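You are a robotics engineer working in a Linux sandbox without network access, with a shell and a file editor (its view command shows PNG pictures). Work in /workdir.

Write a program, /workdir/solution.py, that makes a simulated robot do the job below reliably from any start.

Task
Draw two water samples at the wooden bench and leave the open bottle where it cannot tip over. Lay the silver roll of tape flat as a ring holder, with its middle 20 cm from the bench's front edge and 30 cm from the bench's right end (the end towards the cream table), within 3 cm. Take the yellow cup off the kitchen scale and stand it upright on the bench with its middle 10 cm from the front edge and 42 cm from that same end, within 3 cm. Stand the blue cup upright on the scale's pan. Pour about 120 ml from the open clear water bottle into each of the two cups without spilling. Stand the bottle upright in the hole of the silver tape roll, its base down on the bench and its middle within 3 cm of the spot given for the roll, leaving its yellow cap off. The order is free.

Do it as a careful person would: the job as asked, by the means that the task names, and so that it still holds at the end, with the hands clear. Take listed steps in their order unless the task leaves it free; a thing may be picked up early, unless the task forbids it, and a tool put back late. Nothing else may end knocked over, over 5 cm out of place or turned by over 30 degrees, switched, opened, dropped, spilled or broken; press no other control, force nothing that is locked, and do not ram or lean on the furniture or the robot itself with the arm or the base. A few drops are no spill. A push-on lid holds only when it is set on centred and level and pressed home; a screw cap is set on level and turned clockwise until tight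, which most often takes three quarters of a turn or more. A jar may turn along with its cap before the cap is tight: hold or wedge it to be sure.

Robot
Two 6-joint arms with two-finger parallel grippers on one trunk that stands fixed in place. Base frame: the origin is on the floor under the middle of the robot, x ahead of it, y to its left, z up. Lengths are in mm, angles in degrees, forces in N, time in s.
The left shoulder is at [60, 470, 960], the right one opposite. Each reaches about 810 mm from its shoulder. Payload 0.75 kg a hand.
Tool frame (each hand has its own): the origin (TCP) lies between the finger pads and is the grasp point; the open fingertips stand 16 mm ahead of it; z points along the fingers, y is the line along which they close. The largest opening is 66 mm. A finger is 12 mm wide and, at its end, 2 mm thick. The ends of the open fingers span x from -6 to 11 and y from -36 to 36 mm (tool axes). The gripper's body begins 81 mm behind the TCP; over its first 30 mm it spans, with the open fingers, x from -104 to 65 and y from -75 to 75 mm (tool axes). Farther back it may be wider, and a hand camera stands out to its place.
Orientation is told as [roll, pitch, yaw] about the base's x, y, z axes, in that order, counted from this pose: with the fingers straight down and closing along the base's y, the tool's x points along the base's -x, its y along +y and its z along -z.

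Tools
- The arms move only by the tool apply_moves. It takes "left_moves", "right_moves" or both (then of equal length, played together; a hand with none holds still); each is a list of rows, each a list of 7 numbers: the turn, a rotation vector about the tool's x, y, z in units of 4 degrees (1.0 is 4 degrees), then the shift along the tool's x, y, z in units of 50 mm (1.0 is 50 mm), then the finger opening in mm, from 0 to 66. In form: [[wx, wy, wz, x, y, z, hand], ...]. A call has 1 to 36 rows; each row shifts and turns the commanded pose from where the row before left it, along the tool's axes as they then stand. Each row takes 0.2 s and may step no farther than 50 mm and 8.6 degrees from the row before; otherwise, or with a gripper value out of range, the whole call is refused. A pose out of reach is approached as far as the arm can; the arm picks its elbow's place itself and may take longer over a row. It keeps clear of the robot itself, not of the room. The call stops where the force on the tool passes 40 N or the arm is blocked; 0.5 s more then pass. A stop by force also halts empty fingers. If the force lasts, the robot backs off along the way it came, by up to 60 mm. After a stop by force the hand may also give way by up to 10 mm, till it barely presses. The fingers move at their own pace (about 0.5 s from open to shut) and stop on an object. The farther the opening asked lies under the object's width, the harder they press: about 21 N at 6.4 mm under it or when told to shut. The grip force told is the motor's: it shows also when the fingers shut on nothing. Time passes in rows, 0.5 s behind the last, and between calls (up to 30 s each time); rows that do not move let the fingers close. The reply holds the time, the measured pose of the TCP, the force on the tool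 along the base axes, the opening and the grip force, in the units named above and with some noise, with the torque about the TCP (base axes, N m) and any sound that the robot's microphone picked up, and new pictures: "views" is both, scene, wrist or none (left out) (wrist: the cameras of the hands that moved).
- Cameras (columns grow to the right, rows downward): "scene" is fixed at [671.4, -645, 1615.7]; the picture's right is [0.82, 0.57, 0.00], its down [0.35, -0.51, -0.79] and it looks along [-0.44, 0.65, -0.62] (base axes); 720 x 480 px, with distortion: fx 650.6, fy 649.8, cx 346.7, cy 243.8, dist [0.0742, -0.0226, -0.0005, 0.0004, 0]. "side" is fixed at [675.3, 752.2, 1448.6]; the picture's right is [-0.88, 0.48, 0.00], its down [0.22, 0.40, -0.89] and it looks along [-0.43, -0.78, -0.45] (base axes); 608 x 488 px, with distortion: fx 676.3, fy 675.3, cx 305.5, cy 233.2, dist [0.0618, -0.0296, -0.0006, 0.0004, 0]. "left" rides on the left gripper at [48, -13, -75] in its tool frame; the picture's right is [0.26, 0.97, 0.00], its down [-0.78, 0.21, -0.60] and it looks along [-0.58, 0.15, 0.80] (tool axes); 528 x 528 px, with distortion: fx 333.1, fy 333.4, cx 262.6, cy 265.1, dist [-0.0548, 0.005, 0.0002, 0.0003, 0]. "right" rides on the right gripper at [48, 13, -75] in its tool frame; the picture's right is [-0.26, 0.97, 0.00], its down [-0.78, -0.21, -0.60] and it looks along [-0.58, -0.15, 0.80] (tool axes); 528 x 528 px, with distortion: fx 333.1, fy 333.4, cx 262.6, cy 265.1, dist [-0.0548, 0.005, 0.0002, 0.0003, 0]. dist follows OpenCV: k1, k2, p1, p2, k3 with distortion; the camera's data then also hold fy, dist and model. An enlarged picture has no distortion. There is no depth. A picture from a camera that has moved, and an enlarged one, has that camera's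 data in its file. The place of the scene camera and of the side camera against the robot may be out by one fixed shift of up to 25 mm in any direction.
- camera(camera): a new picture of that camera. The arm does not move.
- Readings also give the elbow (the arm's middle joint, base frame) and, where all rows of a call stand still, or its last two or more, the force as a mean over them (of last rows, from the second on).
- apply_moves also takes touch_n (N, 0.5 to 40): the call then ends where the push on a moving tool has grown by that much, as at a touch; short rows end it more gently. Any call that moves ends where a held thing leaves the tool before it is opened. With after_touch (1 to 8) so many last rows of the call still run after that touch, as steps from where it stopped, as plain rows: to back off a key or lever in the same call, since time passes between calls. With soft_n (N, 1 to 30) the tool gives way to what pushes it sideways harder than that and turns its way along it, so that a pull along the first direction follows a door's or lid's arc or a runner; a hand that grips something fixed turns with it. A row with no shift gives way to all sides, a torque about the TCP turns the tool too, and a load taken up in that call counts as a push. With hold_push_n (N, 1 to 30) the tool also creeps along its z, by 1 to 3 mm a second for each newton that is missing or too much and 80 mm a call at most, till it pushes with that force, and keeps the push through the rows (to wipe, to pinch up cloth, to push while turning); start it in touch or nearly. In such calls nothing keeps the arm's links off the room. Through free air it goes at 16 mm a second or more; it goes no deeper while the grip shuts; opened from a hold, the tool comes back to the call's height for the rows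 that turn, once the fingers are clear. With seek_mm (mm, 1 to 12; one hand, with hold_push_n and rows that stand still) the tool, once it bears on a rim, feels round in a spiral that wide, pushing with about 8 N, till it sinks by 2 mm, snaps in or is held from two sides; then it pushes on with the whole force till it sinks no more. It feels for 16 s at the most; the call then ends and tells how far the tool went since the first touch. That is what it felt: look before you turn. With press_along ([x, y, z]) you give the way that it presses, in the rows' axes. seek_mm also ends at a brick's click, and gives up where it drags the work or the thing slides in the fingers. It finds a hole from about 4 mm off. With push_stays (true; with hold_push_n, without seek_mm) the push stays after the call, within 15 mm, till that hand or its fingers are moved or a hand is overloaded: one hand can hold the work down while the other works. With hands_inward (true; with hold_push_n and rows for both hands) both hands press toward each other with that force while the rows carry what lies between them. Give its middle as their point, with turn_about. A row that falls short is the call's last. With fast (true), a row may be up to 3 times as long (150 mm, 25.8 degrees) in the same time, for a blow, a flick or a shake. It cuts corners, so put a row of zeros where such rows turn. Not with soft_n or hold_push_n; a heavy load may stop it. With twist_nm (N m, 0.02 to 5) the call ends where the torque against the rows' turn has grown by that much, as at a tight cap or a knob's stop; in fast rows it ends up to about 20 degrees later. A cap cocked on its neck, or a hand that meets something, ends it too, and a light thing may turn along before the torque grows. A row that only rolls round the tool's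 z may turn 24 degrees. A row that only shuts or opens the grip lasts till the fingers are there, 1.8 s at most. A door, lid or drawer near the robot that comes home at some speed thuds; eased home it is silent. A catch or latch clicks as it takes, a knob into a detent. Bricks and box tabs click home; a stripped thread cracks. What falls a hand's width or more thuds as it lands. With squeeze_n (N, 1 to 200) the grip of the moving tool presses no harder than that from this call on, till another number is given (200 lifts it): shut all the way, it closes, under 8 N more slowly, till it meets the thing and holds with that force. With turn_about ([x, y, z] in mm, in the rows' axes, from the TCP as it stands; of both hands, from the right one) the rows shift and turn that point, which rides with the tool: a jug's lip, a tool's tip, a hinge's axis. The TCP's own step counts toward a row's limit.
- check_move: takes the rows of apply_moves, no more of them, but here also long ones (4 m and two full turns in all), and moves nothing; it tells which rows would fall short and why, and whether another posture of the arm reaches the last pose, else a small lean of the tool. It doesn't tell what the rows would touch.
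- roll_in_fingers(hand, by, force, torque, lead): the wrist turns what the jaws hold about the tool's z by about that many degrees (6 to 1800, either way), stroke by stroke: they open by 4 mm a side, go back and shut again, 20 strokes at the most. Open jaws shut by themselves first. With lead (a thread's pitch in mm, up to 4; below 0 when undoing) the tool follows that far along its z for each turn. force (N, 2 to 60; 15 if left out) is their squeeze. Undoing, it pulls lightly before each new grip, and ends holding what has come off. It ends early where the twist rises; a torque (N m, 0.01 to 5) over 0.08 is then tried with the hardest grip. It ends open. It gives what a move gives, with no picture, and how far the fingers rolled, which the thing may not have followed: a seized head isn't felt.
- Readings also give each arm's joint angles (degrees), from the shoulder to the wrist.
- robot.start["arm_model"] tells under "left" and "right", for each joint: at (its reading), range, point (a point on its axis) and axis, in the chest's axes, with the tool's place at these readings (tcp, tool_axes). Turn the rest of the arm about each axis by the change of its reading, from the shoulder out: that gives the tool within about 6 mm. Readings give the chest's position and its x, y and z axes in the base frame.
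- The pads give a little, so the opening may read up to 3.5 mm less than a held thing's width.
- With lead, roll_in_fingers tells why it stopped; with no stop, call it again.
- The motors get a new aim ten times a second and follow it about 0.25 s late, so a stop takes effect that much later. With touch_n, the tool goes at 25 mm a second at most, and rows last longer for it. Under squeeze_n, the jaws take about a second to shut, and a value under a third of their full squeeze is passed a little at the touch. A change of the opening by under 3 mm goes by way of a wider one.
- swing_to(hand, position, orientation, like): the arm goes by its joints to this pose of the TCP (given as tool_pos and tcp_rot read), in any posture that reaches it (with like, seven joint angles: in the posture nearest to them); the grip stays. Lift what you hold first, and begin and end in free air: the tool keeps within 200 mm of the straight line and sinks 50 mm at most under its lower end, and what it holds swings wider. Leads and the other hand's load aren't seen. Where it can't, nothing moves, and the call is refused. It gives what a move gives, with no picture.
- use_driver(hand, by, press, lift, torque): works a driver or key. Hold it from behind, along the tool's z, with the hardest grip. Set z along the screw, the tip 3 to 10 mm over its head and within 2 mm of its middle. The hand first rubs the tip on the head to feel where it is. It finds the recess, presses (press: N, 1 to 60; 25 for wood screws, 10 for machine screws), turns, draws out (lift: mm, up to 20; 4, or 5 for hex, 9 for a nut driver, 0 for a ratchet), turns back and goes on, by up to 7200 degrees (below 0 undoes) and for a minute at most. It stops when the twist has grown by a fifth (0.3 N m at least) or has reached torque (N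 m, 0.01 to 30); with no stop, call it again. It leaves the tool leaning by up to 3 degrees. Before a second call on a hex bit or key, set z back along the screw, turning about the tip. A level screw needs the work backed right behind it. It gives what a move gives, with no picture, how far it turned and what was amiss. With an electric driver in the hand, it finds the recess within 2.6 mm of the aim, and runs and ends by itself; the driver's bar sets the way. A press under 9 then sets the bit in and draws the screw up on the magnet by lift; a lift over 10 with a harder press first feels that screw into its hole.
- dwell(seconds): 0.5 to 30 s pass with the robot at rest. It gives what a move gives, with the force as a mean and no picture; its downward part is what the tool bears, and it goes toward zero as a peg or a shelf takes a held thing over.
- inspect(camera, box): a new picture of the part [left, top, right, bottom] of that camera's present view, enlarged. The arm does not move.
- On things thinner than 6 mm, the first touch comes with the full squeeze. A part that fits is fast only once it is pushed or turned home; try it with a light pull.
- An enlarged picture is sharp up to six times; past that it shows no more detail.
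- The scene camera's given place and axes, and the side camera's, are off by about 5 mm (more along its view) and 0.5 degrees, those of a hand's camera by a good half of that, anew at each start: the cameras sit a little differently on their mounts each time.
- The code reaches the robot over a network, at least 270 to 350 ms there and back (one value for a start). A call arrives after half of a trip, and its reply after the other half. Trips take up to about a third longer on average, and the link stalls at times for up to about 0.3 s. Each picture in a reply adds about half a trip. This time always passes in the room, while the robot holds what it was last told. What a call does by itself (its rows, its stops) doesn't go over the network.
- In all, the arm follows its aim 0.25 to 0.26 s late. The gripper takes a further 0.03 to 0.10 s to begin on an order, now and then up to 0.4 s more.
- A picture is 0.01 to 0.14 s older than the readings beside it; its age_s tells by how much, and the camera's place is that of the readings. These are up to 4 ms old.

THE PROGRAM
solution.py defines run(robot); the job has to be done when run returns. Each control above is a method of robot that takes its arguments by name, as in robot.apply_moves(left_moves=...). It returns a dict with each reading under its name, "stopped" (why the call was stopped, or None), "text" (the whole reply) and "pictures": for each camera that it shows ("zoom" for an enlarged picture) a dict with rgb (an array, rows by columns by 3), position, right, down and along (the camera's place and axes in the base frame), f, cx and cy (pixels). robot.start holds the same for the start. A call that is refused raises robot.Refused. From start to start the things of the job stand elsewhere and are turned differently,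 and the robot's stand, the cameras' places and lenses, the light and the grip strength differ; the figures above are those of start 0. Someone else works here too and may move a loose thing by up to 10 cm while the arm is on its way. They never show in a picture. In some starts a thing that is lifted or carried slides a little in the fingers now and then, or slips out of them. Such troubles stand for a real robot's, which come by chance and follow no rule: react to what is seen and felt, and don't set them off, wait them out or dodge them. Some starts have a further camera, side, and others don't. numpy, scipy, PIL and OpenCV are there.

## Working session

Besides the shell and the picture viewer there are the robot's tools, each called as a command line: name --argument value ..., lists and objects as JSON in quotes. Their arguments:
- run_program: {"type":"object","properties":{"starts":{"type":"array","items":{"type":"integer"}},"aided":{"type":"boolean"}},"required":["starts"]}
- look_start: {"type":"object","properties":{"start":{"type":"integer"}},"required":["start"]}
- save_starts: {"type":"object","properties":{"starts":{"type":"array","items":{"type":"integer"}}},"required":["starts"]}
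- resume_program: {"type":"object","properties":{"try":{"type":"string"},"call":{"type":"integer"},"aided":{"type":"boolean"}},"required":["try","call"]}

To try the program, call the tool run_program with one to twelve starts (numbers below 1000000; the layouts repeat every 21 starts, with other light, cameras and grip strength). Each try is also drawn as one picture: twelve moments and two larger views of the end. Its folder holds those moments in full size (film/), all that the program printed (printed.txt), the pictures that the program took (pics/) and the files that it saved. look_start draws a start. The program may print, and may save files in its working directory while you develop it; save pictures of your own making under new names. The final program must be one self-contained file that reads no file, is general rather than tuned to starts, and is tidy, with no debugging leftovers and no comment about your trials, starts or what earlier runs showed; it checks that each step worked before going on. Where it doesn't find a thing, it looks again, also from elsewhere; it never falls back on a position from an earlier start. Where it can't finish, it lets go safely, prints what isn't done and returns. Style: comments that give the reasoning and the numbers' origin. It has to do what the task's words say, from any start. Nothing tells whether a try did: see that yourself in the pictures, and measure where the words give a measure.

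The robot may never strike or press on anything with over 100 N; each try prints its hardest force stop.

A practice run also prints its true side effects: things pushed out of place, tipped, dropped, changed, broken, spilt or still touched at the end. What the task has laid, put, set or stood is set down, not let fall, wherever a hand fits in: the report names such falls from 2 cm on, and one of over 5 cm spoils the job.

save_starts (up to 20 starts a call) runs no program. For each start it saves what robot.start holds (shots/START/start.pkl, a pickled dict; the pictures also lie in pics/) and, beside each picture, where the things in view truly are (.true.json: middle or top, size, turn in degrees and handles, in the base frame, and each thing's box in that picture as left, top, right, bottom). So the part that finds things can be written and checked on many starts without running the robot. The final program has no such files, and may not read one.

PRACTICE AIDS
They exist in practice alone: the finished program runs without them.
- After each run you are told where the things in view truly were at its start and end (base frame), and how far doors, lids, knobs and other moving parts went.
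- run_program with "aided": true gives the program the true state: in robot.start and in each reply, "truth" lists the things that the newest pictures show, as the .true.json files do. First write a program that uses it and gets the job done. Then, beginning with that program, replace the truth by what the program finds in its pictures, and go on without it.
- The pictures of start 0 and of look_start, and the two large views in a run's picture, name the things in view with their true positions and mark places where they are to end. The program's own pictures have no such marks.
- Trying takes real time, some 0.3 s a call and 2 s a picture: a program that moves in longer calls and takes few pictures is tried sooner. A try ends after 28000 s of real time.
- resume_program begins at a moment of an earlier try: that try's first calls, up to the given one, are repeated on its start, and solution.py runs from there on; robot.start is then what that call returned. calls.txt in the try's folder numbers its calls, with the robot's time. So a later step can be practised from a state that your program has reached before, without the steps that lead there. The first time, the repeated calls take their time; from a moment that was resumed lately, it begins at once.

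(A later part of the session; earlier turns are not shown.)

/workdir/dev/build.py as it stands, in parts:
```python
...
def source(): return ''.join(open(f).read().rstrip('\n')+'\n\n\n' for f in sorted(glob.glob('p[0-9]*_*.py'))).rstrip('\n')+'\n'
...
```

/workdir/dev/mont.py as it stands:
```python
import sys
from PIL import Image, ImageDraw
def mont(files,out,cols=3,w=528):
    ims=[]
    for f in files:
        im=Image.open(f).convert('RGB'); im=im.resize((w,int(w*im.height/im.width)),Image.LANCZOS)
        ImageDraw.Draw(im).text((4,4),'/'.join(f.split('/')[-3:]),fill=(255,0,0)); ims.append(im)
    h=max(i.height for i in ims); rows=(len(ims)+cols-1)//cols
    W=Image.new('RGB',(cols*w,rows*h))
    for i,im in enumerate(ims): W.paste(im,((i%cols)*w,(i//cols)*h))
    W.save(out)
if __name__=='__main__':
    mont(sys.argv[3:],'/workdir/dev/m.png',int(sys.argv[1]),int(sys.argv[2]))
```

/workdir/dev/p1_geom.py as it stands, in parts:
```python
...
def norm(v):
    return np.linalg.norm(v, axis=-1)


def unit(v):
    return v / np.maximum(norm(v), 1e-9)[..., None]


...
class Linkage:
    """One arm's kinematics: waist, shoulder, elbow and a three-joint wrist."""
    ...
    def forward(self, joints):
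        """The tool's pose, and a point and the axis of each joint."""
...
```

run_program --starts '[3,7,8,9,10,23]'

```text
start 3: the program ran to its end; ended at 481 s after 254 calls; force stops 0; side effects: none; picture: runs/012_start3/film.png
truly, at the start (base frame, mm): duct tape middle [323.0, -190.0, 924.0], turned -28.0 degrees; side bench top top [573.0, 250.0, 900.0], turned -90.0 degrees; plastic cup middle [448.0, 70.0, 968.0], turned -90.0 degrees; plastic cup middle [290.0, 40.0, 950.0], turned -90.0 degrees; kitchen scale pan top [468.0, 70.0, 918.0], turned -90.0 degrees; full water bottle middle [493.0, -69.0, 1006.0], turned -71.0 degrees; force gauge power button middle [313.0, 391.0, 942.0], slid to -0.0 (shut 0.0, open 2.0); force gauge anvil middle [406.0, 373.0, 961.0], slid to -0.0 (shut 0.0, open 12.0); force gauge zero button middle [317.0, 341.0, 942.0], slid to -0.0 (shut 0.0, open 2.0); force gauge middle [370.0, 370.0, 924.0], turned -86.0 degrees; microfibre cloth middle [391.0, 699.0, 903.0]; bolt middle [540.0, 310.0, 909.0], turned -80.0 degrees; rechargeable cell middle [371.0, 195.0, 905.0], turned -86.0 degrees; rechargeable cell middle [416.0, 195.0, 905.0], turned -97.0 degrees; lid middle [300.0, 150.0, 906.0], turned -90.0 degrees; sponge middle [620.0, 409.0, 916.0]
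truly, at the end (base frame, mm): duct tape middle [449.0, -197.0, 924.0], turned -23.0 degrees; side bench top top [573.0, 250.0, 900.0], turned -90.0 degrees; plastic cup middle [349.0, -76.0, 950.0], turned -106.0 degrees; plastic cup middle [469.0, 70.0, 968.0], turned -71.0 degrees; kitchen scale pan top [468.0, 70.0, 918.0], turned -90.0 degrees; full water bottle middle [447.0, -196.0, 1006.0], turned -70.0 degrees; force gauge power button middle [313.0, 391.0, 942.0], slid to -0.0 (shut 0.0, open 2.0); force gauge anvil middle [406.0, 373.0, 961.0], slid to -0.0 (shut 0.0, open 12.0); force gauge zero button middle [317.0, 341.0, 942.0], slid to -0.0 (shut 0.0, open 2.0); force gauge middle [370.0, 370.0, 924.0], turned -86.0 degrees; microfibre cloth middle [391.0, 699.0, 903.0]; bolt middle [540.0, 310.0, 909.0], turned -80.0 degrees; rechargeable cell middle [371.0, 195.0, 905.0], turned -86.0 degrees; rechargeable cell middle [416.0, 195.0, 905.0], turned -97.0 degrees; sponge middle [620.0, 409.0, 916.0]; lid middle [300.0, 150.0, 906.0], turned -90.0 degrees
truly, parts that move: force gauge power button slides from 0 (shut) to 2 (open) mm: -0 at the start, -0 to -0 on the way, -0 at the end; force gauge anvil slides from 0 (shut) to 12 (open) mm: -0 at the start, -0 to -0 on the way, -0 at the end; force gauge zero button slides from 0 (shut) to 2 (open) mm: -0 at the start, -0 to -0 on the way, -0 at the end; kitchen scale tare button slides from 0 (shut) to 2 (open) mm: -0 at the start, -0 to -0 on the way, -0 at the end; right side bench drawer slides from 0 (shut) to 415 (open) mm: 0 at the start, 0 to 0 on the way, 0 at the end; cell charger front contact spring slides from 0 (shut) to 5 (open) mm: -0 at the start, -0 to -0 on the way, -0 at the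 end; cell charger back contact spring slides from 0 (shut) to 5 (open) mm: -0 at the start, -0 to -0 on the way, -0 at the end; spray bottle trigger turns from 0 (shut) to 20 (open) degrees: -0 at the start, -0 to -0 on the way, -0 at the end
Going back a step: the roll is not where it was.
The yellow cup holds 137 ml.
The blue cup holds 135 ml.
The job is done.

start 7: the program ran to its end; ended at 569 s after 312 calls; force stops 0; side effects: none; picture: runs/012_start7/film.png
truly, at the start (base frame, mm): duct tape middle [413.0, -209.0, 924.0], turned -171.0 degrees; side bench top top [623.0, 250.0, 900.0], turned -90.0 degrees; plastic cup middle [498.0, 70.0, 968.0], turned -90.0 degrees; plastic cup middle [336.0, 36.0, 950.0], turned -1.0 degrees; kitchen scale pan top [518.0, 70.0, 918.0], turned -90.0 degrees; full water bottle middle [538.0, -78.0, 1006.0], turned 25.0 degrees; force gauge power button middle [363.0, 391.0, 942.0], slid to -0.0 (shut 0.0, open 2.0); force gauge zero button middle [367.0, 341.0, 942.0], slid to -0.0 (shut 0.0, open 2.0); force gauge anvil middle [456.0, 373.0, 961.0], slid to -0.0 (shut 0.0, open 12.0); force gauge middle [420.0, 370.0, 924.0], turned -86.0 degrees; microfibre cloth middle [441.0, 699.0, 903.0]; rechargeable cell middle [421.0, 195.0, 905.0], turned -86.0 degrees; lid middle [350.0, 150.0, 906.0], turned -90.0 degrees; rechargeable cell middle [466.0, 195.0, 905.0], turned -97.0 degrees; bolt middle [590.0, 310.0, 909.0], turned -80.0 degrees; nut middle [590.0, 245.0, 904.0], turned -30.0 degrees
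truly, at the end (base frame, mm): duct tape middle [499.0, -198.0, 924.0], turned -166.0 degrees; side bench top top [623.0, 250.0, 900.0], turned -90.0 degrees; plastic cup middle [401.0, -80.0, 950.0], turned -113.0 degrees; plastic cup middle [520.0, 69.0, 968.0], turned 34.0 degrees; kitchen scale pan top [518.0, 70.0, 918.0], turned -90.0 degrees; full water bottle middle [497.0, -194.0, 1006.0], turned 26.0 degrees; force gauge power button middle [363.0, 391.0, 942.0], slid to -0.0 (shut 0.0, open 2.0); force gauge zero button middle [367.0, 341.0, 942.0], slid to -0.0 (shut 0.0, open 2.0); force gauge anvil middle [456.0, 373.0, 961.0], slid to -0.0 (shut 0.0, open 12.0); force gauge middle [420.0, 370.0, 924.0], turned -86.0 degrees; microfibre cloth middle [441.0, 699.0, 903.0]; rechargeable cell middle [421.0, 195.0, 905.0], turned -86.0 degrees; rechargeable cell middle [466.0, 195.0, 905.0], turned -97.0 degrees; lid middle [350.0, 150.0, 906.0], turned -90.0 degrees; bolt middle [590.0, 310.0, 909.0], turned -80.0 degrees; nut middle [590.0, 245.0, 904.0], turned -30.0 degrees
truly, parts that move: force gauge power button slides from 0 (shut) to 2 (open) mm: -0 at the start, -0 to -0 on the way, -0 at the end; force gauge zero button slides from 0 (shut) to 2 (open) mm: -0 at the start, -0 to -0 on the way, -0 at the end; force gauge anvil slides from 0 (shut) to 12 (open) mm: -0 at the start, -0 to -0 on the way, -0 at the end; kitchen scale tare button slides from 0 (shut) to 2 (open) mm: -0 at the start, -0 to -0 on the way, -0 at the end; cell charger front contact spring slides from 0 (shut) to 5 (open) mm: -0 at the start, -0 to -0 on the way, -0 at the end; cell charger back contact spring slides from 0 (shut) to 5 (open) mm: -0 at the start, -0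 to -0 on the way, -0 at the end; spray bottle trigger turns from 0 (shut) to 20 (open) degrees: -0 at the start, -0 to -0 on the way, -0 at the end
The yellow cup holds 129 ml.
The blue cup holds 132 ml.
The job is done.

start 8: the program ran to its end; ended at 492 s after 256 calls; force stops 0; side effects: none; picture: runs/012_start8/film.png
truly, at the start (base frame, mm): duct tape middle [304.0, -152.0, 924.0], turned -99.0 degrees; side bench top top [573.0, 300.0, 900.0], turned -90.0 degrees; plastic cup middle [448.0, 120.0, 968.0], turned -90.0 degrees; plastic cup middle [284.0, 110.0, 950.0], turned 97.0 degrees; full water bottle middle [510.0, -24.0, 1006.0], turned 44.0 degrees; force gauge power button middle [313.0, 441.0, 942.0], slid to -0.0 (shut 0.0, open 2.0); force gauge anvil middle [406.0, 423.0, 961.0], slid to -0.0 (shut 0.0, open 12.0); force gauge zero button middle [317.0, 391.0, 942.0], slid to -0.0 (shut 0.0, open 2.0); force gauge middle [370.0, 420.0, 924.0], turned -86.0 degrees; rechargeable cell middle [371.0, 245.0, 905.0], turned -86.0 degrees; rechargeable cell middle [416.0, 245.0, 905.0], turned -97.0 degrees; bolt middle [540.0, 360.0, 909.0], turned -80.0 degrees; lid middle [300.0, 200.0, 906.0], turned -90.0 degrees; microfibre cloth middle [391.0, 749.0, 903.0]; nut middle [540.0, 295.0, 904.0], turned -30.0 degrees; bolt middle [585.0, 340.0, 909.0], turned 20.0 degrees
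truly, at the end (base frame, mm): duct tape middle [449.0, -147.0, 924.0], turned -103.0 degrees; side bench top top [573.0, 300.0, 900.0], turned -90.0 degrees; plastic cup middle [350.0, -32.0, 950.0], turned -100.0 degrees; plastic cup middle [468.0, 118.0, 968.0], turned 115.0 degrees; kitchen scale pan top [468.0, 120.0, 918.0], turned -90.0 degrees; full water bottle middle [448.0, -143.0, 1006.0], turned 56.0 degrees; force gauge power button middle [313.0, 441.0, 942.0], slid to -0.0 (shut 0.0, open 2.0); force gauge anvil middle [406.0, 423.0, 961.0], slid to -0.0 (shut 0.0, open 12.0); force gauge zero button middle [317.0, 391.0, 942.0], slid to -0.0 (shut 0.0, open 2.0); force gauge middle [370.0, 420.0, 924.0], turned -86.0 degrees; rechargeable cell middle [371.0, 245.0, 905.0], turned -86.0 degrees; rechargeable cell middle [416.0, 245.0, 905.0], turned -97.0 degrees; bolt middle [540.0, 360.0, 909.0], turned -80.0 degrees; lid middle [300.0, 200.0, 906.0], turned -90.0 degrees; nut middle [540.0, 295.0, 904.0], turned -30.0 degrees; microfibre cloth middle [391.0, 749.0, 903.0]
truly, parts that move: force gauge power button slides from 0 (shut) to 2 (open) mm: -0 at the start, -0 to -0 on the way, -0 at the end; force gauge anvil slides from 0 (shut) to 12 (open) mm: -0 at the start, -0 to -0 on the way, -0 at the end; force gauge zero button slides from 0 (shut) to 2 (open) mm: -0 at the start, -0 to -0 on the way, -0 at the end; kitchen scale tare button slides from 0 (shut) to 2 (open) mm: -0 at the start, -0 to -0 on the way, -0 at the end; spray bottle trigger turns from 0 (shut) to 20 (open) degrees: -0 at the start, -0 to -0 on the way, -0 at the end; cell charger front contact spring slides from 0 (shut) to 5 (open) mm: -0 at the start, -0 to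 -0 on the way, -0 at the end; cell charger back contact spring slides from 0 (shut) to 5 (open) mm: -0 at the start, -0 to -0 on the way, -0 at the end
Going back a step: the roll is not where it was.
The yellow cup holds 141 ml.
The blue cup holds 138 ml.
The job is done.

start 9: the program ran to its end; ended at 489 s after 257 calls; force stops 0; side effects: none; picture: runs/012_start9/film.png
truly, at the start (base frame, mm): duct tape middle [312.0, -223.0, 924.0], turned -88.0 degrees; side bench top top [573.0, 250.0, 900.0], turned -90.0 degrees; plastic cup middle [448.0, 70.0, 968.0], turned -90.0 degrees; plastic cup middle [290.0, 40.0, 950.0], turned -90.0 degrees; kitchen scale pan top [468.0, 70.0, 918.0], turned -90.0 degrees; full water bottle middle [510.0, -78.0, 1006.0], turned -151.0 degrees; force gauge power button middle [313.0, 391.0, 942.0], slid to -0.0 (shut 0.0, open 2.0); force gauge anvil middle [406.0, 373.0, 961.0], slid to -0.0 (shut 0.0, open 12.0); force gauge zero button middle [317.0, 341.0, 942.0], slid to -0.0 (shut 0.0, open 2.0); force gauge middle [370.0, 370.0, 924.0], turned -86.0 degrees; microfibre cloth middle [391.0, 699.0, 903.0]; bolt middle [540.0, 310.0, 909.0], turned -80.0 degrees; rechargeable cell middle [371.0, 195.0, 905.0], turned -86.0 degrees; rechargeable cell middle [416.0, 195.0, 905.0], turned -97.0 degrees; lid middle [300.0, 150.0, 906.0], turned -90.0 degrees; sponge middle [620.0, 409.0, 916.0]
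truly, at the end (base frame, mm): duct tape middle [453.0, -201.0, 924.0], turned -98.0 degrees; side bench top top [573.0, 250.0, 900.0], turned -90.0 degrees; plastic cup middle [351.0, -82.0, 950.0], turned -96.0 degrees; plastic cup middle [469.0, 67.0, 968.0], turned -67.0 degrees; kitchen scale pan top [468.0, 70.0, 918.0], turned -90.0 degrees; full water bottle middle [452.0, -201.0, 1006.0], turned -133.0 degrees; force gauge power button middle [313.0, 391.0, 942.0], slid to -0.0 (shut 0.0, open 2.0); force gauge anvil middle [406.0, 373.0, 961.0], slid to -0.0 (shut 0.0, open 12.0); force gauge zero button middle [317.0, 341.0, 942.0], slid to -0.0 (shut 0.0, open 2.0); force gauge middle [370.0, 370.0, 924.0], turned -86.0 degrees; microfibre cloth middle [391.0, 699.0, 903.0]; bolt middle [540.0, 310.0, 909.0], turned -80.0 degrees; rechargeable cell middle [371.0, 195.0, 905.0], turned -86.0 degrees; rechargeable cell middle [416.0, 195.0, 905.0], turned -97.0 degrees; lid middle [300.0, 150.0, 906.0], turned -90.0 degrees; sponge middle [620.0, 409.0, 916.0]
truly, parts that move: force gauge power button slides from 0 (shut) to 2 (open) mm: -0 at the start, -0 to -0 on the way, -0 at the end; force gauge anvil slides from 0 (shut) to 12 (open) mm: -0 at the start, -0 to -0 on the way, -0 at the end; force gauge zero button slides from 0 (shut) to 2 (open) mm: -0 at the start, -0 to -0 on the way, -0 at the end; kitchen scale tare button slides from 0 (shut) to 2 (open) mm: -0 at the start, -0 to -0 on the way, -0 at the end; right side bench drawer slides from 0 (shut) to 415 (open) mm: 0 at the start, 0 to 0 on the way, 0 at the end; cell charger front contact spring slides from 0 (shut) to 5 (open) mm: -0 at the start, -0 to -0 on the way, -0 at the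 end; cell charger back contact spring slides from 0 (shut) to 5 (open) mm: -0 at the start, -0 to -0 on the way, -0 at the end; spray bottle trigger turns from 0 (shut) to 20 (open) degrees: -0 at the start, -0 to -0 on the way, -0 at the end
The yellow cup holds 138 ml.
The blue cup holds 133 ml.
The job is done.

start 10: the program ran to its end; ended at 112 s after 44 calls; force stops 0; side effects: none; picture: runs/012_start10/film.png
truly, at the start (base frame, mm): duct tape middle [370.0, -160.0, 924.0], turned -90.0 degrees; side bench top top [623.0, 300.0, 900.0], turned -90.0 degrees; plastic cup middle [498.0, 120.0, 968.0], turned -90.0 degrees; plastic cup middle [340.0, 90.0, 950.0], turned -90.0 degrees; kitchen scale pan top [518.0, 120.0, 918.0], turned -90.0 degrees; full water bottle middle [501.0, -44.0, 1006.0], turned -81.0 degrees; force gauge power button middle [363.0, 441.0, 942.0], slid to -0.0 (shut 0.0, open 2.0); force gauge zero button middle [367.0, 391.0, 942.0], slid to -0.0 (shut 0.0, open 2.0); force gauge anvil middle [456.0, 423.0, 961.0], slid to -0.0 (shut 0.0, open 12.0); force gauge middle [420.0, 420.0, 924.0], turned -86.0 degrees; rechargeable cell middle [421.0, 245.0, 905.0], turned -86.0 degrees; lid middle [350.0, 200.0, 906.0], turned -90.0 degrees; rechargeable cell middle [466.0, 245.0, 905.0], turned -97.0 degrees; bolt middle [590.0, 360.0, 909.0], turned -80.0 degrees; microfibre cloth middle [441.0, 749.0, 903.0]; nut middle [590.0, 295.0, 904.0], turned -30.0 degrees
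truly, at the end (base frame, mm): duct tape middle [506.0, -139.0, 924.0], turned -147.0 degrees; side bench top top [623.0, 300.0, 900.0], turned -90.0 degrees; plastic cup middle [498.0, 120.0, 968.0], turned -90.0 degrees; plastic cup middle [340.0, 90.0, 950.0], turned -90.0 degrees; kitchen scale pan top [518.0, 120.0, 918.0], turned -90.0 degrees; full water bottle middle [501.0, -44.0, 1006.0], turned -81.0 degrees; force gauge power button middle [363.0, 441.0, 942.0], slid to -0.0 (shut 0.0, open 2.0); force gauge zero button middle [367.0, 391.0, 942.0], slid to -0.0 (shut 0.0, open 2.0); force gauge anvil middle [456.0, 423.0, 961.0], slid to -0.0 (shut 0.0, open 12.0); force gauge middle [420.0, 420.0, 924.0], turned -86.0 degrees; rechargeable cell middle [421.0, 245.0, 905.0], turned -86.0 degrees; lid middle [350.0, 200.0, 906.0], turned -90.0 degrees; rechargeable cell middle [466.0, 245.0, 905.0], turned -97.0 degrees; bolt middle [590.0, 360.0, 909.0], turned -80.0 degrees; microfibre cloth middle [441.0, 749.0, 903.0]; nut middle [590.0, 295.0, 904.0], turned -30.0 degrees
truly, parts that move: force gauge power button slides from 0 (shut) to 2 (open) mm: -0 at the start, -0 to -0 on the way, -0 at the end; force gauge zero button slides from 0 (shut) to 2 (open) mm: -0 at the start, -0 to -0 on the way, -0 at the end; force gauge anvil slides from 0 (shut) to 12 (open) mm: -0 at the start, -0 to -0 on the way, -0 at the end; kitchen scale tare button slides from 0 (shut) to 2 (open) mm: -0 at the start, -0 to -0 on the way, -0 at the end; right side bench drawer slides from 0 (shut) to 415 (open) mm: 0 at the start, 0 to 0 on the way, 0 at the end
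Stopped: the right arm refused to move: it found no way there; nothing moved.
Not done: fill the yellow cup; stand the yellow cup at its spot; stand the blue cup on the scale; fill the blue cup; stand the bottle in the roll.

start 23: the program ran to its end; ended at 489 s after 248 calls; force stops 0; side effects: none; picture: runs/012_start23/film.png
truly, at the start (base frame, mm): duct tape middle [371.0, -276.0, 924.0], turned -105.0 degrees; side bench top top [573.0, 200.0, 900.0], turned -90.0 degrees; plastic cup middle [448.0, 20.0, 968.0], turned -90.0 degrees; plastic cup middle [290.0, -10.0, 950.0], turned -90.0 degrees; kitchen scale pan top [468.0, 20.0, 918.0], turned -90.0 degrees; full water bottle middle [515.0, -131.0, 1006.0], turned 85.0 degrees; force gauge power button middle [313.0, 341.0, 942.0], slid to -0.0 (shut 0.0, open 2.0); force gauge anvil middle [406.0, 322.0, 961.0], slid to -0.0 (shut 0.0, open 12.0); force gauge zero button middle [317.0, 291.0, 942.0], slid to -0.0 (shut 0.0, open 2.0); force gauge middle [370.0, 320.0, 924.0], turned -86.0 degrees; microfibre cloth middle [391.0, 649.0, 903.0]; kitchen scale tare button middle [364.0, -35.0, 919.0], slid to -0.0 (shut 0.0, open 2.0); bolt middle [540.0, 260.0, 909.0], turned -80.0 degrees; sponge middle [620.0, 359.0, 916.0]; rechargeable cell middle [371.0, 145.0, 905.0], turned -86.0 degrees; rechargeable cell middle [416.0, 145.0, 905.0], turned -97.0 degrees
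truly, at the end (base frame, mm): duct tape middle [444.0, -251.0, 924.0], turned -105.0 degrees; side bench top top [573.0, 200.0, 900.0], turned -90.0 degrees; plastic cup middle [349.0, -128.0, 950.0], turned -108.0 degrees; plastic cup middle [471.0, 17.0, 968.0], turned -55.0 degrees; kitchen scale pan top [468.0, 20.0, 918.0], turned -90.0 degrees; full water bottle middle [442.0, -252.0, 1006.0], turned 106.0 degrees; force gauge power button middle [313.0, 341.0, 942.0], slid to -0.0 (shut 0.0, open 2.0); force gauge anvil middle [406.0, 322.0, 961.0], slid to -0.0 (shut 0.0, open 12.0); force gauge zero button middle [317.0, 291.0, 942.0], slid to -0.0 (shut 0.0, open 2.0); force gauge middle [370.0, 320.0, 924.0], turned -86.0 degrees; microfibre cloth middle [391.0, 649.0, 903.0]; kitchen scale tare button middle [364.0, -35.0, 919.0], slid to -0.0 (shut 0.0, open 2.0); bolt middle [540.0, 260.0, 909.0], turned -80.0 degrees; rechargeable cell middle [371.0, 145.0, 905.0], turned -86.0 degrees; sponge middle [620.0, 359.0, 916.0]; rechargeable cell middle [416.0, 145.0, 905.0], turned -97.0 degrees
truly, parts that move: force gauge power button slides from 0 (shut) to 2 (open) mm: -0 at the start, -0 to -0 on the way, -0 at the end; force gauge anvil slides from 0 (shut) to 12 (open) mm: -0 at the start, -0 to -0 on the way, -0 at the end; force gauge zero button slides from 0 (shut) to 2 (open) mm: -0 at the start, -0 to -0 on the way, -0 at the end; kitchen scale tare button slides from 0 (shut) to 2 (open) mm: -0 at the start, -0 to -0 on the way, -0 at the end; spray bottle trigger turns from 0 (shut) to 20 (open) degrees: -0 at the start, -0 to -0 on the way, -0 at the end; cell charger front contact spring slides from 0 (shut) to 5 (open) mm: -0 at the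 start, -0 to -0 on the way, -0 at the end; cell charger back contact spring slides from 0 (shut) to 5 (open) mm: -0 at the start, -0 to -0 on the way, -0 at the end
Going back a step: the roll has slipped.
The yellow cup holds 134 ml.
The blue cup holds 134 ml.
The job is done.
```

```bash
cd /workdir; for s in 3 7 8 9 23; do echo == $s; grep -E "weigh|  roll|>> pour" runs/012_start$s/log.txt | cut -c1-120; done
```

```text
== 3
 47   104s >> pour yellow
 68   148s   weigh -> 45
 85   182s   roll -13.2 q [ 37.5  38.5  72.  -62.  -29.8 -19. ] [ 564.5   12.4 1034.1]
 88   182s   weigh -> 45
 89   186s   roll -3.0 q [ 37.5  38.3  72.1 -61.8 -29.9 -22.3] [ 565.3   11.  1036.4]
 92   186s   weigh -> 63
 93   191s   roll -3.0 q [ 37.5  38.2  72.1 -61.9 -29.9 -25.4] [ 564.9   11.2 1038.4]
 96   191s   weigh -> 107
 97   196s   roll -2.32 q [ 37.5  38.   72.1 -62.1 -29.9 -27.5] [ 565.2   10.3 1038.5]
100   196s   weigh -> 157
101   199s   roll -0.4 q [ 37.5  37.9  72.1 -61.9 -29.9 -27.7] [ 565.4   10.  1040.1]
104   199s   weigh -> 178
105   208s   roll 84.4 q [ 37.5  37.7  72.  -62.1 -29.9  56. ] [ 563.1   12.2 1045.3]
106   208s   weigh -> 182
182   346s >> pour blue
187   354s   weigh -> 45
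205   394s   roll -20.87 q [ 39.   35.1  76.1 -40.1 -24.  -43.8] [ 573.6   -1.5 1053.8]
208   394s   weigh -> 45
209   399s   roll -3.0 q [ 39.   34.9  76.1 -40.5 -24.  -46.3] [ 573.7   -1.8 1054.3]
212   399s   weigh -> 47
213   404s   roll -3.0 q [ 39.   34.8  76.1 -41.  -23.7 -49. ] [ 574.    -2.3 1054.2]
216   404s   weigh -> 88
217   408s   roll -3.0 q [ 39.   34.7  76.1 -40.4 -24.  -52.5] [ 574.1   -2.7 1057.3]
220   408s   weigh -> 147
221   412s   roll -0.72 q [ 39.   34.5  76.1 -40.5 -24.1 -53.3] [ 574.    -3.4 1057.6]
224   412s   weigh -> 175
225   421s   roll 91.46 q [ 39.   34.3  76.1 -40.4 -23.9  37.5] [ 572.7   -1.7 1062.3]
226   421s   weigh -> 180
== 7
 71   141s >> pour yellow
 92   185s   weigh -> 45
108   216s   roll -13.38 q [  43.6   31.9   85.5   35.5  -25.3 -105.6] [ 570.3  -36.1 1031.3]
111   216s   weigh -> 45
112   220s   roll -3.0 q [  43.6   32.    85.5   34.6  -25.2 -107.9] [ 570.1  -35.5 1028.8]
115   220s   weigh -> 47
116   225s   roll -3.0 q [  43.6   32.1   85.6   34.2  -25.2 -110.2] [ 570.5  -35.5 1028.1]
119   225s   weigh -> 78
121   232s   roll -3.0 q [  44.    31.3   84.9   35.6  -24.  -114.5] [ 566.7  -30.6 1038.6]
124   232s   weigh -> 126
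125   236s   roll -1.56 q [  44.1   31.1   84.7   36.4  -24.1 -116.3] [ 566.9  -31.  1041. ]
128   236s   weigh -> 155
129   240s   roll -0.4 q [  44.1   31.    84.6   36.2  -24.1 -116.5] [ 566.7  -30.9 1043.7]
132   240s   weigh -> 171
133   248s   roll 84.85 q [ 44.1  30.7  84.5  35.4 -24.2 -31.3] [ 565.9  -29.6 1049.1]
134   248s   weigh -> 174
238   432s >> pour blue
243   440s   weigh -> 45
260   477s   roll -20.31 q [  40.5   33.6   79.3   23.5  -20.9 -103. ] [ 595.3  -32.6 1054.1]
263   477s   weigh -> 45
264   482s   roll -3.0 q [  40.5   33.4   79.2   24.2  -20.8 -106.8] [ 595.6  -33.5 1055.9]
267   482s   weigh -> 58
268   486s   roll -3.0 q [  40.5   33.3   79.1   23.2  -20.9 -109. ] [ 595.1  -33.  1058.9]
271   486s   weigh -> 103
273   493s   roll -2.48 q [  40.5   34.1   79.1   21.7  -21.9 -109.6] [ 596.1  -31.3 1053.5]
276   493s   weigh -> 153
277   497s   roll -0.48 q [  40.5   34.1   79.1   21.4  -21.9 -110. ] [ 596.2  -31.4 1052.4]
280   497s   weigh -> 173
281   505s   roll 91.16 q [ 40.5  34.2  79.1  21.9 -22.  -19.6] [ 596.6  -31.2 1052.5]
282   505s   weigh -> 177
== 8
 47   104s >> pour yellow
 67   148s   weigh -> 45
 84   181s   roll -14.45 q [  56.8   32.3   84.    59.4  -37.3 -124.3] [ 502.3   12.3 1033.6]
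 87   181s   weigh -> 45
 88   186s   roll -3.0 q [  56.8   32.4   84.    59.4  -37.4 -127.4] [ 503.    11.3 1031.8]
 91   186s   weigh -> 59
 92   191s   roll -3.0 q [  56.7   32.5   84.    59.2  -37.3 -130.4] [ 503.1   11.  1031.3]
 95   191s   weigh -> 101
 96   196s   roll -2.56 q [  56.7   32.5   84.1   58.9  -37.3 -132.4] [ 503.6   11.2 1030.1]
 99   196s   weigh -> 148
100   200s   roll -0.68 q [  56.7   32.6   84.1   58.9  -37.3 -133.4] [ 503.8   10.9 1029.7]
103   200s   weigh -> 179
104   209s   roll 85.14 q [ 56.7  32.6  84.   59.4 -37.2 -49.1] [ 503.    12.3 1029.4]
105   209s   weigh -> 186
179   346s >> pour blue
184   354s   weigh -> 45
201   392s   roll -20.86 q [  55.3   32.4   80.6   60.8  -36.7 -135.1] [ 521.2    7.  1054.9]
204   392s   weigh -> 45
205   396s   roll -3.0 q [  55.3   32.3   80.6   61.1  -36.6 -138.5] [ 521.8    5.6 1054.7]
208   396s   weigh -> 69
209   401s   roll -3.0 q [  55.3   32.2   80.6   61.   -36.7 -141. ] [ 520.9    5.8 1056.4]
212   401s   weigh -> 115
213   406s   roll -2.0 q [  55.3   32.1   80.6   61.   -36.7 -143.2] [ 520.9    5.5 1057.7]
216   406s   weigh -> 158
217   410s   roll -0.4 q [  55.3   32.    80.6   60.5  -36.9 -143.4] [ 520.8    5.7 1059.8]
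220   410s   weigh -> 180
221   418s   roll 91.94 q [ 55.2  31.8  80.6  60.7 -36.5 -51.7] [ 520.3    6.4 1062.1]
222   418s   weigh -> 183
== 9
 39    89s >> pour yellow
 61   137s   weigh -> 45
 79   174s   roll -14.17 q [ 38.3  37.1  74.7 -60.7 -32.1 -21.7] [ 557.     7.3 1039.2]
 82   174s   weigh -> 45
 83   179s   roll -3.0 q [ 38.3  37.1  74.7 -60.5 -32.2 -24.6] [ 558.7    5.8 1038.4]
 86   179s   weigh -> 57
 87   183s   roll -3.0 q [ 38.3  37.2  74.7 -60.1 -32.3 -28.2] [ 558.9    5.6 1038.4]
 90   183s   weigh -> 99
 91   188s   roll -2.64 q [ 38.3  37.3  74.7 -60.6 -32.3 -30.5] [ 558.6    5.9 1036.8]
 94   188s   weigh -> 153
 95   192s   roll -0.48 q [ 38.3  37.3  74.8 -60.4 -32.3 -31.3] [ 558.9    5.8 1036.4]
 98   192s   weigh -> 178
 99   201s   roll 84.75 q [ 38.3  37.4  74.7 -61.  -32.2  53.9] [ 557.7    6.9 1035.8]
100   201s   weigh -> 183
179   347s >> pour blue
184   355s   weigh -> 45
202   394s   roll -20.76 q [  48.2   25.7   93.4   26.7  -31.4 -104.9] [ 535.1  -40.7 1052.3]
205   394s   weigh -> 45
206   398s   roll -3.0 q [  48.2   25.6   93.5   26.9  -31.4 -108.1] [ 535.2  -41.8 1053.2]
209   398s   weigh -> 47
210   403s   roll -3.0 q [  48.2   25.4   93.5   27.1  -31.3 -112. ] [ 535.3  -42.6 1053.9]
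213   403s   weigh -> 95
214   407s   roll -2.8 q [  48.2   25.3   93.6   27.   -31.3 -114.4] [ 534.7  -42.1 1054.6]
217   407s   weigh -> 150
218   411s   roll -0.6 q [  48.1   25.2   93.5   26.6  -31.2 -114.8] [ 534.7  -42.  1055.9]
221   411s   weigh -> 174
222   420s   roll 91.54 q [ 48.3  25.   93.4  26.8 -31.3 -23.8] [ 534.2  -41.7 1059.3]
223   420s   weigh -> 178
== 23
 35    82s >> pour yellow
 59   134s   weigh -> 45
 77   173s   roll -13.36 q [ 42.4  18.4 107.   16.7 -34.9 -82. ] [ 518.8  -79.8 1038.3]
 80   173s   weigh -> 45
 81   178s   roll -3.0 q [ 42.4  18.3 107.   16.7 -34.7 -84.9] [ 518.4  -79.9 1039.7]
 84   178s   weigh -> 52
 85   183s   roll -3.0 q [ 42.4  18.1 106.9  16.7 -34.6 -87.7] [ 518.3  -80.2 1040.9]
 88   183s   weigh -> 87
 89   188s   roll -3.0 q [ 42.4  18.  106.9  16.7 -34.5 -91.1] [ 518.6  -80.4 1042.6]
 92   188s   weigh -> 146
 93   193s   roll -0.76 q [ 42.4  17.9 106.9  16.7 -34.6 -91.8] [ 518.5  -80.7 1043.8]
 96   193s   weigh -> 174
 97   201s   roll 84.71 q [ 42.3  17.7 106.9  15.7 -34.7  -7.2] [ 517.9  -80.3 1040.5]
 98   201s   weigh -> 179
175   347s >> pour blue
180   356s   weigh -> 45
198   398s   roll -21.31 q [ 35.1  24.   95.  -18.6 -28.9 -59.6] [ 564.9  -70.3 1049.9]
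201   398s   weigh -> 45
202   403s   roll -3.0 q [ 35.   24.   94.9 -19.8 -28.8 -61.6] [ 564.9  -69.4 1050. ]
205   403s   weigh -> 59
206   408s   roll -3.0 q [ 35.   24.1  94.8 -19.3 -29.  -65.3] [ 566.1  -70.2 1050.2]
209   408s   weigh -> 112
210   413s   roll -2.12 q [ 35.   24.2  94.7 -19.4 -29.  -67.2] [ 566.2  -70.2 1049.5]
213   413s   weigh -> 155
214   417s   roll -0.4 q [ 35.1  24.2  94.7 -19.2 -29.  -67.8] [ 566.4  -70.7 1049.3]
217   417s   weigh -> 176
218   426s   roll 90.67 q [ 35.   24.2  94.8 -20.  -28.9  22.8] [ 565.5  -70.7 1046.6]
219   426s   weigh -> 179
```

View /workdir/runs/012_start8/film.png

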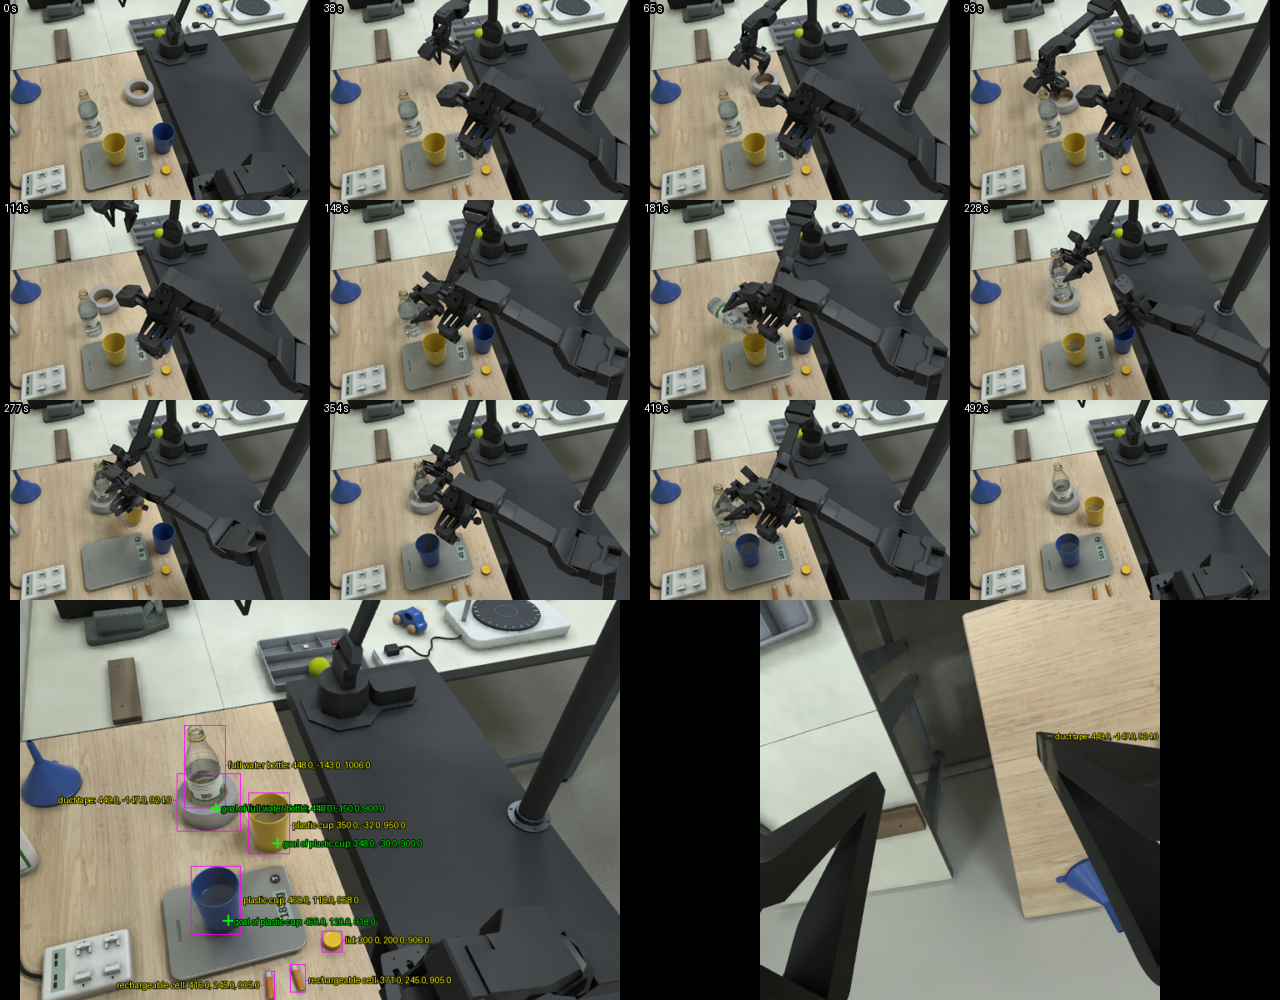

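```bash
cd /workdir; sed -n '/>> put tape/,$p' runs/012_start10/log.txt | cut -c1-170 | grep -v "search" | head -60; echo; echo ==23; sed -n '/>> put tape/,/>> pour/p' runs/012_start23/log.txt | cut -c1-190 | grep -v "search"
```

```text
  9    27s >> put tape [ 500.  -136.4  900. ]
  9    27s >> release right
  9    27s >> pinch tape [ 500.  -136.4  900. ]
  9    27s   plan_pinch -> [-1,88,46.09]
 11    40s   move right [ 400. -186. 1026.]y46d88 err[-0.5  1.1 -0.8] 0.5deg q[38 15 77  0 86 -6] F16
 14    40s   fit [right,scene,side] seen yellow,blue,bottle,scale  
 14    40s   fit [right,scene,side] seen tape tape=[ 363.7 -156.5  900. ] 
 15    48s   move right [ 398. -189.  976.]y46d88 err[ 0.7 -0.6  1.5] 0.4deg q[39 16 86  0 76 -6] F7
 18    48s   fit [right,scene,side] seen yellow,blue,bottle,scale  
 18    48s   fit [right,scene,side] seen tape tape=[ 363.2 -157.1  900. ] 
 19    55s   grip right 48.0 -> 48.0
 20    57s   move right [ 398. -190.  976.]y46d88 err[-1.7 -0.1 -0.9] 0.4deg q[39 16 85  0 76 -6] F9
 21    60s   move right [ 398. -190.  934.]y46d88 err[-0.7 -0.3 -0.4] 0.2deg q[39 18 91  0 69 -6] F8
 22    62s   grip right 0 -> 17.2
 22    62s   best_yaw -> -10.83
 23    64s   move right [ 398. -190.  950.]y47d88 err[ 1.4 -0.6  0.3] 0.4deg q[39 17 89  0 72 -6] F12
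 26    64s   fit [right,scene,side] seen tape,blue,bottle,scale  tape@[ 1.8 45.8 34.6] foot[ 364.1 -160.6  916.3] lean1.1
 26    64s   route -> [[ 398. -192.  951.]y56d88,[ 445. -187.  951.]y33d88,[ 492. -182.  951.]y13d87,[ 492. -182.  950.]y13d87]
 27    74s   move right [ 492. -182.  950.]y13d87 err[-0.9 -1.1 -0.4] 0.2deg q[33 33 64 -1 80 46] F11
 30    74s   fit [right,scene,side] seen tape,yellow,blue,bottle,scale  tape@[ 1.  46.  35.1] foot[ 502.8 -139.   915.8] lean0.8
 31    79s   move right [ 491. -182.  951.]y9d88 err[-0.6  0.  -0.2] 0.5deg q[34 33 63 -1 81 46] F23
 31    79s >> lower tape [ 500.  -136.4  900. ]
 32    82s   move right [ 491. -182.  938.]y9d88 err[1.  0.3 2.3] 0.5deg q[34 34 64 -1 80 46] F7
 33    83s   move right [ 491. -182.  933.]y9d88 err[ 0.6  0.4 -2.5] 0.3deg q[34 33 65 -1 79 46] F18
 34    85s   move right [ 490. -182.  933.]y12d88 err[-0.9  0.3 -2.8] 0.3deg q[34 33 65 -1 78 46] F16
 34    85s >> release right
 35    87s   grip right 48.0 -> 48.4
 36    91s   move right [ 489. -182. 1027.]y16d87 err[-0.6 -0.  -2.6] 0.5deg q[34 33 48 -1 96 46] F28
 37    94s   grip right 66.0 -> 65.9
 40    94s   fit [right,scene,side] seen yellow,blue,bottle,scale  
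 40    94s   fit [right,scene,side] seen tape tape=[ 500.3 -136.1  900. ] 
 40    94s >> pour yellow
 40    94s >> release right
 40    94s >> grasp_bottle
 41   103s   move right [ 345. -280. 1162.]y16d87 err[-1.1  2.1  0.2] 0.3deg q[ 34  -1  72  -1 106  46] F18
 42   103s REFUSED swing_to it found no way there; nothing moved
 42   103s >> give_up
 42   103s >> release left
 43   108s   move left [ 301.  470. 1158.]y-169d89 err[-0.7  1.1 -0.3] 0.5deg q[  0 -20  92  -1 106   0] F10
 43   108s >> release right
 44   112s   move right [ 301. -470. 1158.]y180d90 err[ 7.8 -4.4 -7.5] 1.7deg q[ -3 -21  91   1 109  -1] F10
 44   112s END cpu 33 tape[ 500.3 -136.1  900. ] yellow[490.8 122.3 918. ] blue[332.9  91.5 900. ] bottle[494.4 -41.1 900. ] scale[493.4 121.7 900. ] bench[ 294.2 -444.2 
 44   112s left mount [ 0.5  0.8 -1.7 -0.   0.1 -0.2] off [ 0.   0.6 -1.3  0.4  3.4 -0.2] give [0. 0. 0. 0. 0. 0.] base [ 0.3 -0.2  0.6  0.   0.  -0. ]
 44   112s right mount [-2.1 -3.4  2.5 -0.   0.   0.1] off [ 0.4 -0.2  0.2  0.1  0.7 -0.9] give [ 0.  -0.1  0.1 -0.   0.   0. ] base [ 0.2  0.6  0.4 -0.  -0.   0. ]

==23
  9    27s >> put tape [ 451.8 -252.1  900. ]
  9    27s >> release right
  9    27s >> pinch tape [ 451.8 -252.1  900. ]
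  9    27s   plan_pinch -> [-1,88,31.44]
 11    40s   move right [ 396. -320. 1026.]y31d88 err[-1.   3.1  0.7] 0.4deg q[23  0 97  4 80 -4] F7
 14    40s   fit [right,scene,side] seen yellow,blue,bottle,scale,bench  
 14    40s   fit [right,scene,side] seen tape tape=[ 374.8 -277.8  900. ] 
 15    48s   move right [ 400. -318.  976.]y31d88 err[-1.  -0.5 -2.2] 0.2deg q[ 23   1 104   4  71  -3] F8
 18    48s   fit [right,scene,side] seen yellow,blue,bottle,scale,bench  
 18    48s   fit [right,scene,side] seen tape tape=[ 375. -278.  900.] 
 19    55s   grip right 48.0 -> 47.8
 20    58s   move right [ 400. -319.  934.]y31d88 err[ 1.3  0.3 -0.3] 0.2deg q[ 23   4 110   4  63  -3] F7
 21    60s   grip right 0 -> 17.3
 21    60s   best_yaw -> 29.08
 22    62s   move right [ 399. -319.  950.]y31d88 err[1.  0.9 0.6] 0.3deg q[ 23   3 108   4  66  -3] F12
 25    62s   fit [right,scene,side] seen tape,yellow,blue,bottle,scale,bench  tape@[ 1.  47.6 33.5] foot[ 373.5 -278.1  916.4] lean1.8
 25    62s   route -> [[ 398. -319.  951.]y35d88,[ 436. -306.  951.]y4d88,[ 475. -293.  951.]y-18d88,[ 475. -293.  951.]y-18d88]
 26    69s   move right [ 475. -293.  951.]y-18d88 err[-0.6  0.3 -1.9] 0.4deg q[23 17 88  2 72  0] F18
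 29    69s   fit [right,scene,side] seen yellow,blue,bottle,scale,bench MISSED ['tape']  
 29    69s   fit [right,scene,side] seen tape tape=[ 452.8 -250.2  902.6] tape@[ 2.7 50.1 41.6] foot[ 452.8 -250.2  902.6] lean2.2
 29    69s MISHAP right the roll has slipped
 29    69s >> recover right
 29    69s >> release right
 30    77s   grip right 48.0 -> 48.3
 31    80s   move right [ 478. -292. 1041.]y-27d88 err[-0.5  0.5 -2.4] 0.5deg q[24 15 73  1 89  0] F10
 32    82s   grip right 66.0 -> 66.0
 35    82s   fit [right,scene,side] seen yellow,blue,bottle,scale,bench  
 35    82s   fit [right,scene,side] seen tape tape=[ 449.7 -251.2  900. ] 
 35    82s >> pour yellow
```

```bash
cd /workdir/dev; cat > t_sw.py <<'EOF'
import sys,pickle,build
exec(build.source())
np.set_printoptions(precision=0,suppress=True,linewidth=200)
def load(p):
    out=[]
    with open(p,'rb') as f:
        while True:
            try: out.append(pickle.load(f))
            except EOFError: return out
for run in sys.argv[1:]:
    L=load(f'/workdir/runs/{run}/calls.pkl'); st=L[0][2]; last=st
    for i,(n,kw,r) in enumerate(L):
        if n=='swing_to' and i>9:
            h=kw['hand']; lk=Linkage(st,h); q0=np.array(last[h+'_joint angles'])[Linkage.JOINTS]; q1=np.array(kw['like'])[Linkage.JOINTS]
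            P=np.array([lk.forward(q0+(q1-q0)*t)[0][0] for t in np.linspace(0,1,30)])
            d=unit(P[-1]-P[0]); off=norm((P-P[0])-((P-P[0])@d).clip(0,norm(P[-1]-P[0]))[:,None]*d).max()
            print(run,i,h,q0,q1,P[0],P[-1],'off',round(off),'sink',round(min(P[0,2],P[-1,2])-P[:,2].min()),r if isinstance(r,str) else 'ok', np.array(last[('left' if h=='right' else 'right')+'_tool_pos']))
        if isinstance(r,dict) and 'left_joint angles' in r: last=r
EOF
python3 t_sw.py 012_start{3,7,8,9,10,23}; python3 mont.py 3 520 ../runs/012_start23/ov/023_right.jpg ../runs/012_start23/ov/027_right.jpg ../runs/012_start23/ov/029_right.jpg 2>&1 | tail -1; ls ../runs/012_start23/ov | head -40 | tr '\n' ' '
```

```text
012_start3 49 right [ 30.  -4.  75.  -1. 106.  -3.] [ 52. -13. 112.  73. -18. -69.] [ 347. -304. 1160.] [ 400. -131. 1206.] off 60 sink 9 ok [ 341.  267. 1189.]
012_start7 73 right [ 25.   0.  70.   2. 110.  -7.] [ 46.  -7. 106.  77. -15. -75.] [ 368. -319. 1161.] [ 452. -138. 1201.] off 60 sink 9 ok [ 341.  268. 1188.]
012_start7 308 right [ 31. -22. 130.   4. -35.  -2.] [ -1. -19.  91.   3. 111.  -2.] [ 425. -260. 1226.] [ 294. -466. 1160.] off 99 sink 28 ok [ 303.  472. 1158.]
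012_start8 49 right [ 34.  -3.  75.   0. 105.  -3.] [ 59.  -2. 100.  84. -30. -78.] [ 338. -278. 1160.] [ 412.  -75. 1206.] off 77 sink 6 ok [ 340.  267. 1189.]
012_start8 224 left [ 44.  -4.  74.   2. 104.  -0.] [ 88.   8.  75. -45.  81.  73.] [ 303.  227. 1163.] [ 212.   27. 1154.] off 29 sink 10 ok [ 519.   10. 1063.]
012_start8 252 right [ 40. -25. 131.  -4. -33.   6.] [  0. -19.  90.  -1. 109.   3.] [ 369. -205. 1233.] [ 300. -470. 1161.] off 114 sink 25 ok [ 304.  465. 1159.]
012_start9 41 right [ 29.  -0.  71.  -1. 106.  -4.] [ 58.  -8. 107.  82. -34. -79.] [ 369. -299. 1163.] [ 404. -120. 1210.] off 80 sink 6 ok [ 340.  268. 1189.]
012_start9 253 right [ 36. -34. 137.  -5. -32.   4.] [  2. -19.  90.  -2. 108.   2.] [ 351. -250. 1238.] [ 306. -470. 1161.] off 106 sink 21 ok [ 296.  474. 1160.]
012_start10 42 right [ 34.  -1.  72.  -1. 106.  46.] [ 44.  -7. 114.  -0. -34.   1.] [ 351. -278. 1162.] [ 418. -121. 1232.] off 78 sink 20 it found no way there; nothing moved [ 341.  267. 1189.]
012_start23 37 right [ 24.  -7.  79.   1. 104.  -1.] [ 53. -11. 110.  87. -35. -75.] [ 332. -347. 1160.] [ 415. -190. 1196.] off 93 sink 5 ok [ 341.  268. 1189.]
012_start23 245 right [ 27. -44. 142.  -2. -25.   8.] [ 49. -10.  71.   3.  98.  53.] [ 328. -328. 1217.] [ 261. -225. 1227.] off 65 sink 3 ok [ 294.  468. 1160.]
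FileNotFoundError: [Errno 2] No such file or directory: '../runs/012_start23/ov/023_right.jpg'
000_left.jpg 000_right.jpg 000_scene.jpg 000_side.jpg 003_right.jpg 006_left.jpg 009_right.jpg 012_scene.jpg 013_side.jpg 014_right.jpg 016_scene.jpg 017_side.jpg 018_right.jpg 023_scene.jpg 024_side.jpg 025_right.jpg 027_scene.jpg 028_side.jpg 029_right.jpg 033_scene.jpg 034_side.jpg 035_right.jpg 040_scene.jpg 041_side.jpg 042_right.jpg 044_scene.jpg 045_side.jpg 046_right.jpg 056_scene.jpg 057_side.jpg 058_left.jpg 059_left.jpg 061_scene.jpg 062_side.jpg 063_right.jpg 065_scene.jpg 066_side.jpg 067_left.jpg 068_right.jpg 073_scene.jpg 
```

```bash
cd /workdir; sed -n '/^23[0-9] /,$p' runs/012_start23/log.txt | cut -c1-170 | head -42; python3 dev/mont.py 4 400 runs/012_start23/ov/025_right.jpg runs/012_start23/ov/029_right.jpg runs/012_start23/ov/024_side.jpg runs/012_start23/ov/028_side.jpg
```

```text
231   446s   fit [left,right,scene,side] seen tape,yellow,blue,bottle,scale,bench  bottle@[107.2  -1.   16.4] foot[ 445.9 -256.   929.5] lean0.1
231   446s >> lower bottle [ 446.3 -254.4  900. ]
232   453s   move right [ 441. -256. 1011.]y29d6 err[-0.3  1.9 -0.7] 0.2deg q[ 29  -4 145   3 -48   4] F7
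233   455s   move right [ 441. -256. 1006.]y29d6 err[-2.3  0.9 -1. ] 0.4deg q[ 29  -3 145   2 -49   5] F8
234   456s   move right [ 440. -256. 1006.]y30d5 err[-2.1 -0.  -0.1] 0.5deg q[ 28  -3 145   2 -50   5] F11
234   456s >> withdraw
234   456s >> release left
234   456s >> release right
235   458s   grip right 66.0 -> 66.0
236   461s   move right [ 406. -276. 1009.]y30d4 err[0.3 1.6 0.7] 0.2deg q[ 28  -8 153   2 -52   5] F15
237   464s   move right [ 353. -306. 1034.]y30d4 err[-0.   2.7 -1.2] 0.1deg q[ 28 -28 162   1 -41   6] F17
238   466s   grip right 66.0 -> 66.0
241   466s   fit [right,scene,side] seen tape,yellow,blue,scale,bench  
241   466s   search bottle 0.52 [ 441.6 -255.7  900. ]
241   466s   fit [right,scene,side] seen bottle bottle=[ 442.9 -255.1  900. ] 
243   479s   move left [ 300.  470. 1158.]y166d90 err[-2.  -0.2 -0.9] 0.1deg q[ -2 -19  90   3 111  -1] F8
244   483s   move right [ 349. -306. 1230.]y30d-15 err[ 2.  -2.6 -0.8] 0.6deg q[ 27 -44 142  -2 -25   8] F10
246   488s   swing right [ 268. -231. 1227.]y49d70 err[2.5 1.7 0.4] 0.3deg q[ 49 -15  75   3  98  54] F18
248   488s   fit [scene,side] seen tape,yellow,blue,bottle,scale,bench  
248   488s END cpu 114 tape[ 444.9 -254.8  900. ] yellow[ 351.9 -130.   900. ] blue[475.1  13.6 918. ] bottle[ 442.9 -255.2  900. ] scale[454.4  16.4 900. ] bench[ 247.8 
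248   488s left mount [-1.9 -1.1  2.4 -0.3  0.   0.2] off [ 1.3  0.4 -0.1 -2.7 -2.5  1. ] give [ 0.   0.  -0.4  0.1 -0.5 -0. ] base [-1.2 -0.6  0.8  0.1 -0.2 -0. ]
248   488s right mount [ 5.1  2.6 -0.8 -0.1  0.2 -0.1] off [ 0.4  0.5 -0.8 -2.9  2.  -4.3] give [0.  0.1 0.1 0.2 0.9 0. ] base [ 2.8  1.8  1.2 -0.  -0.   0. ]
```

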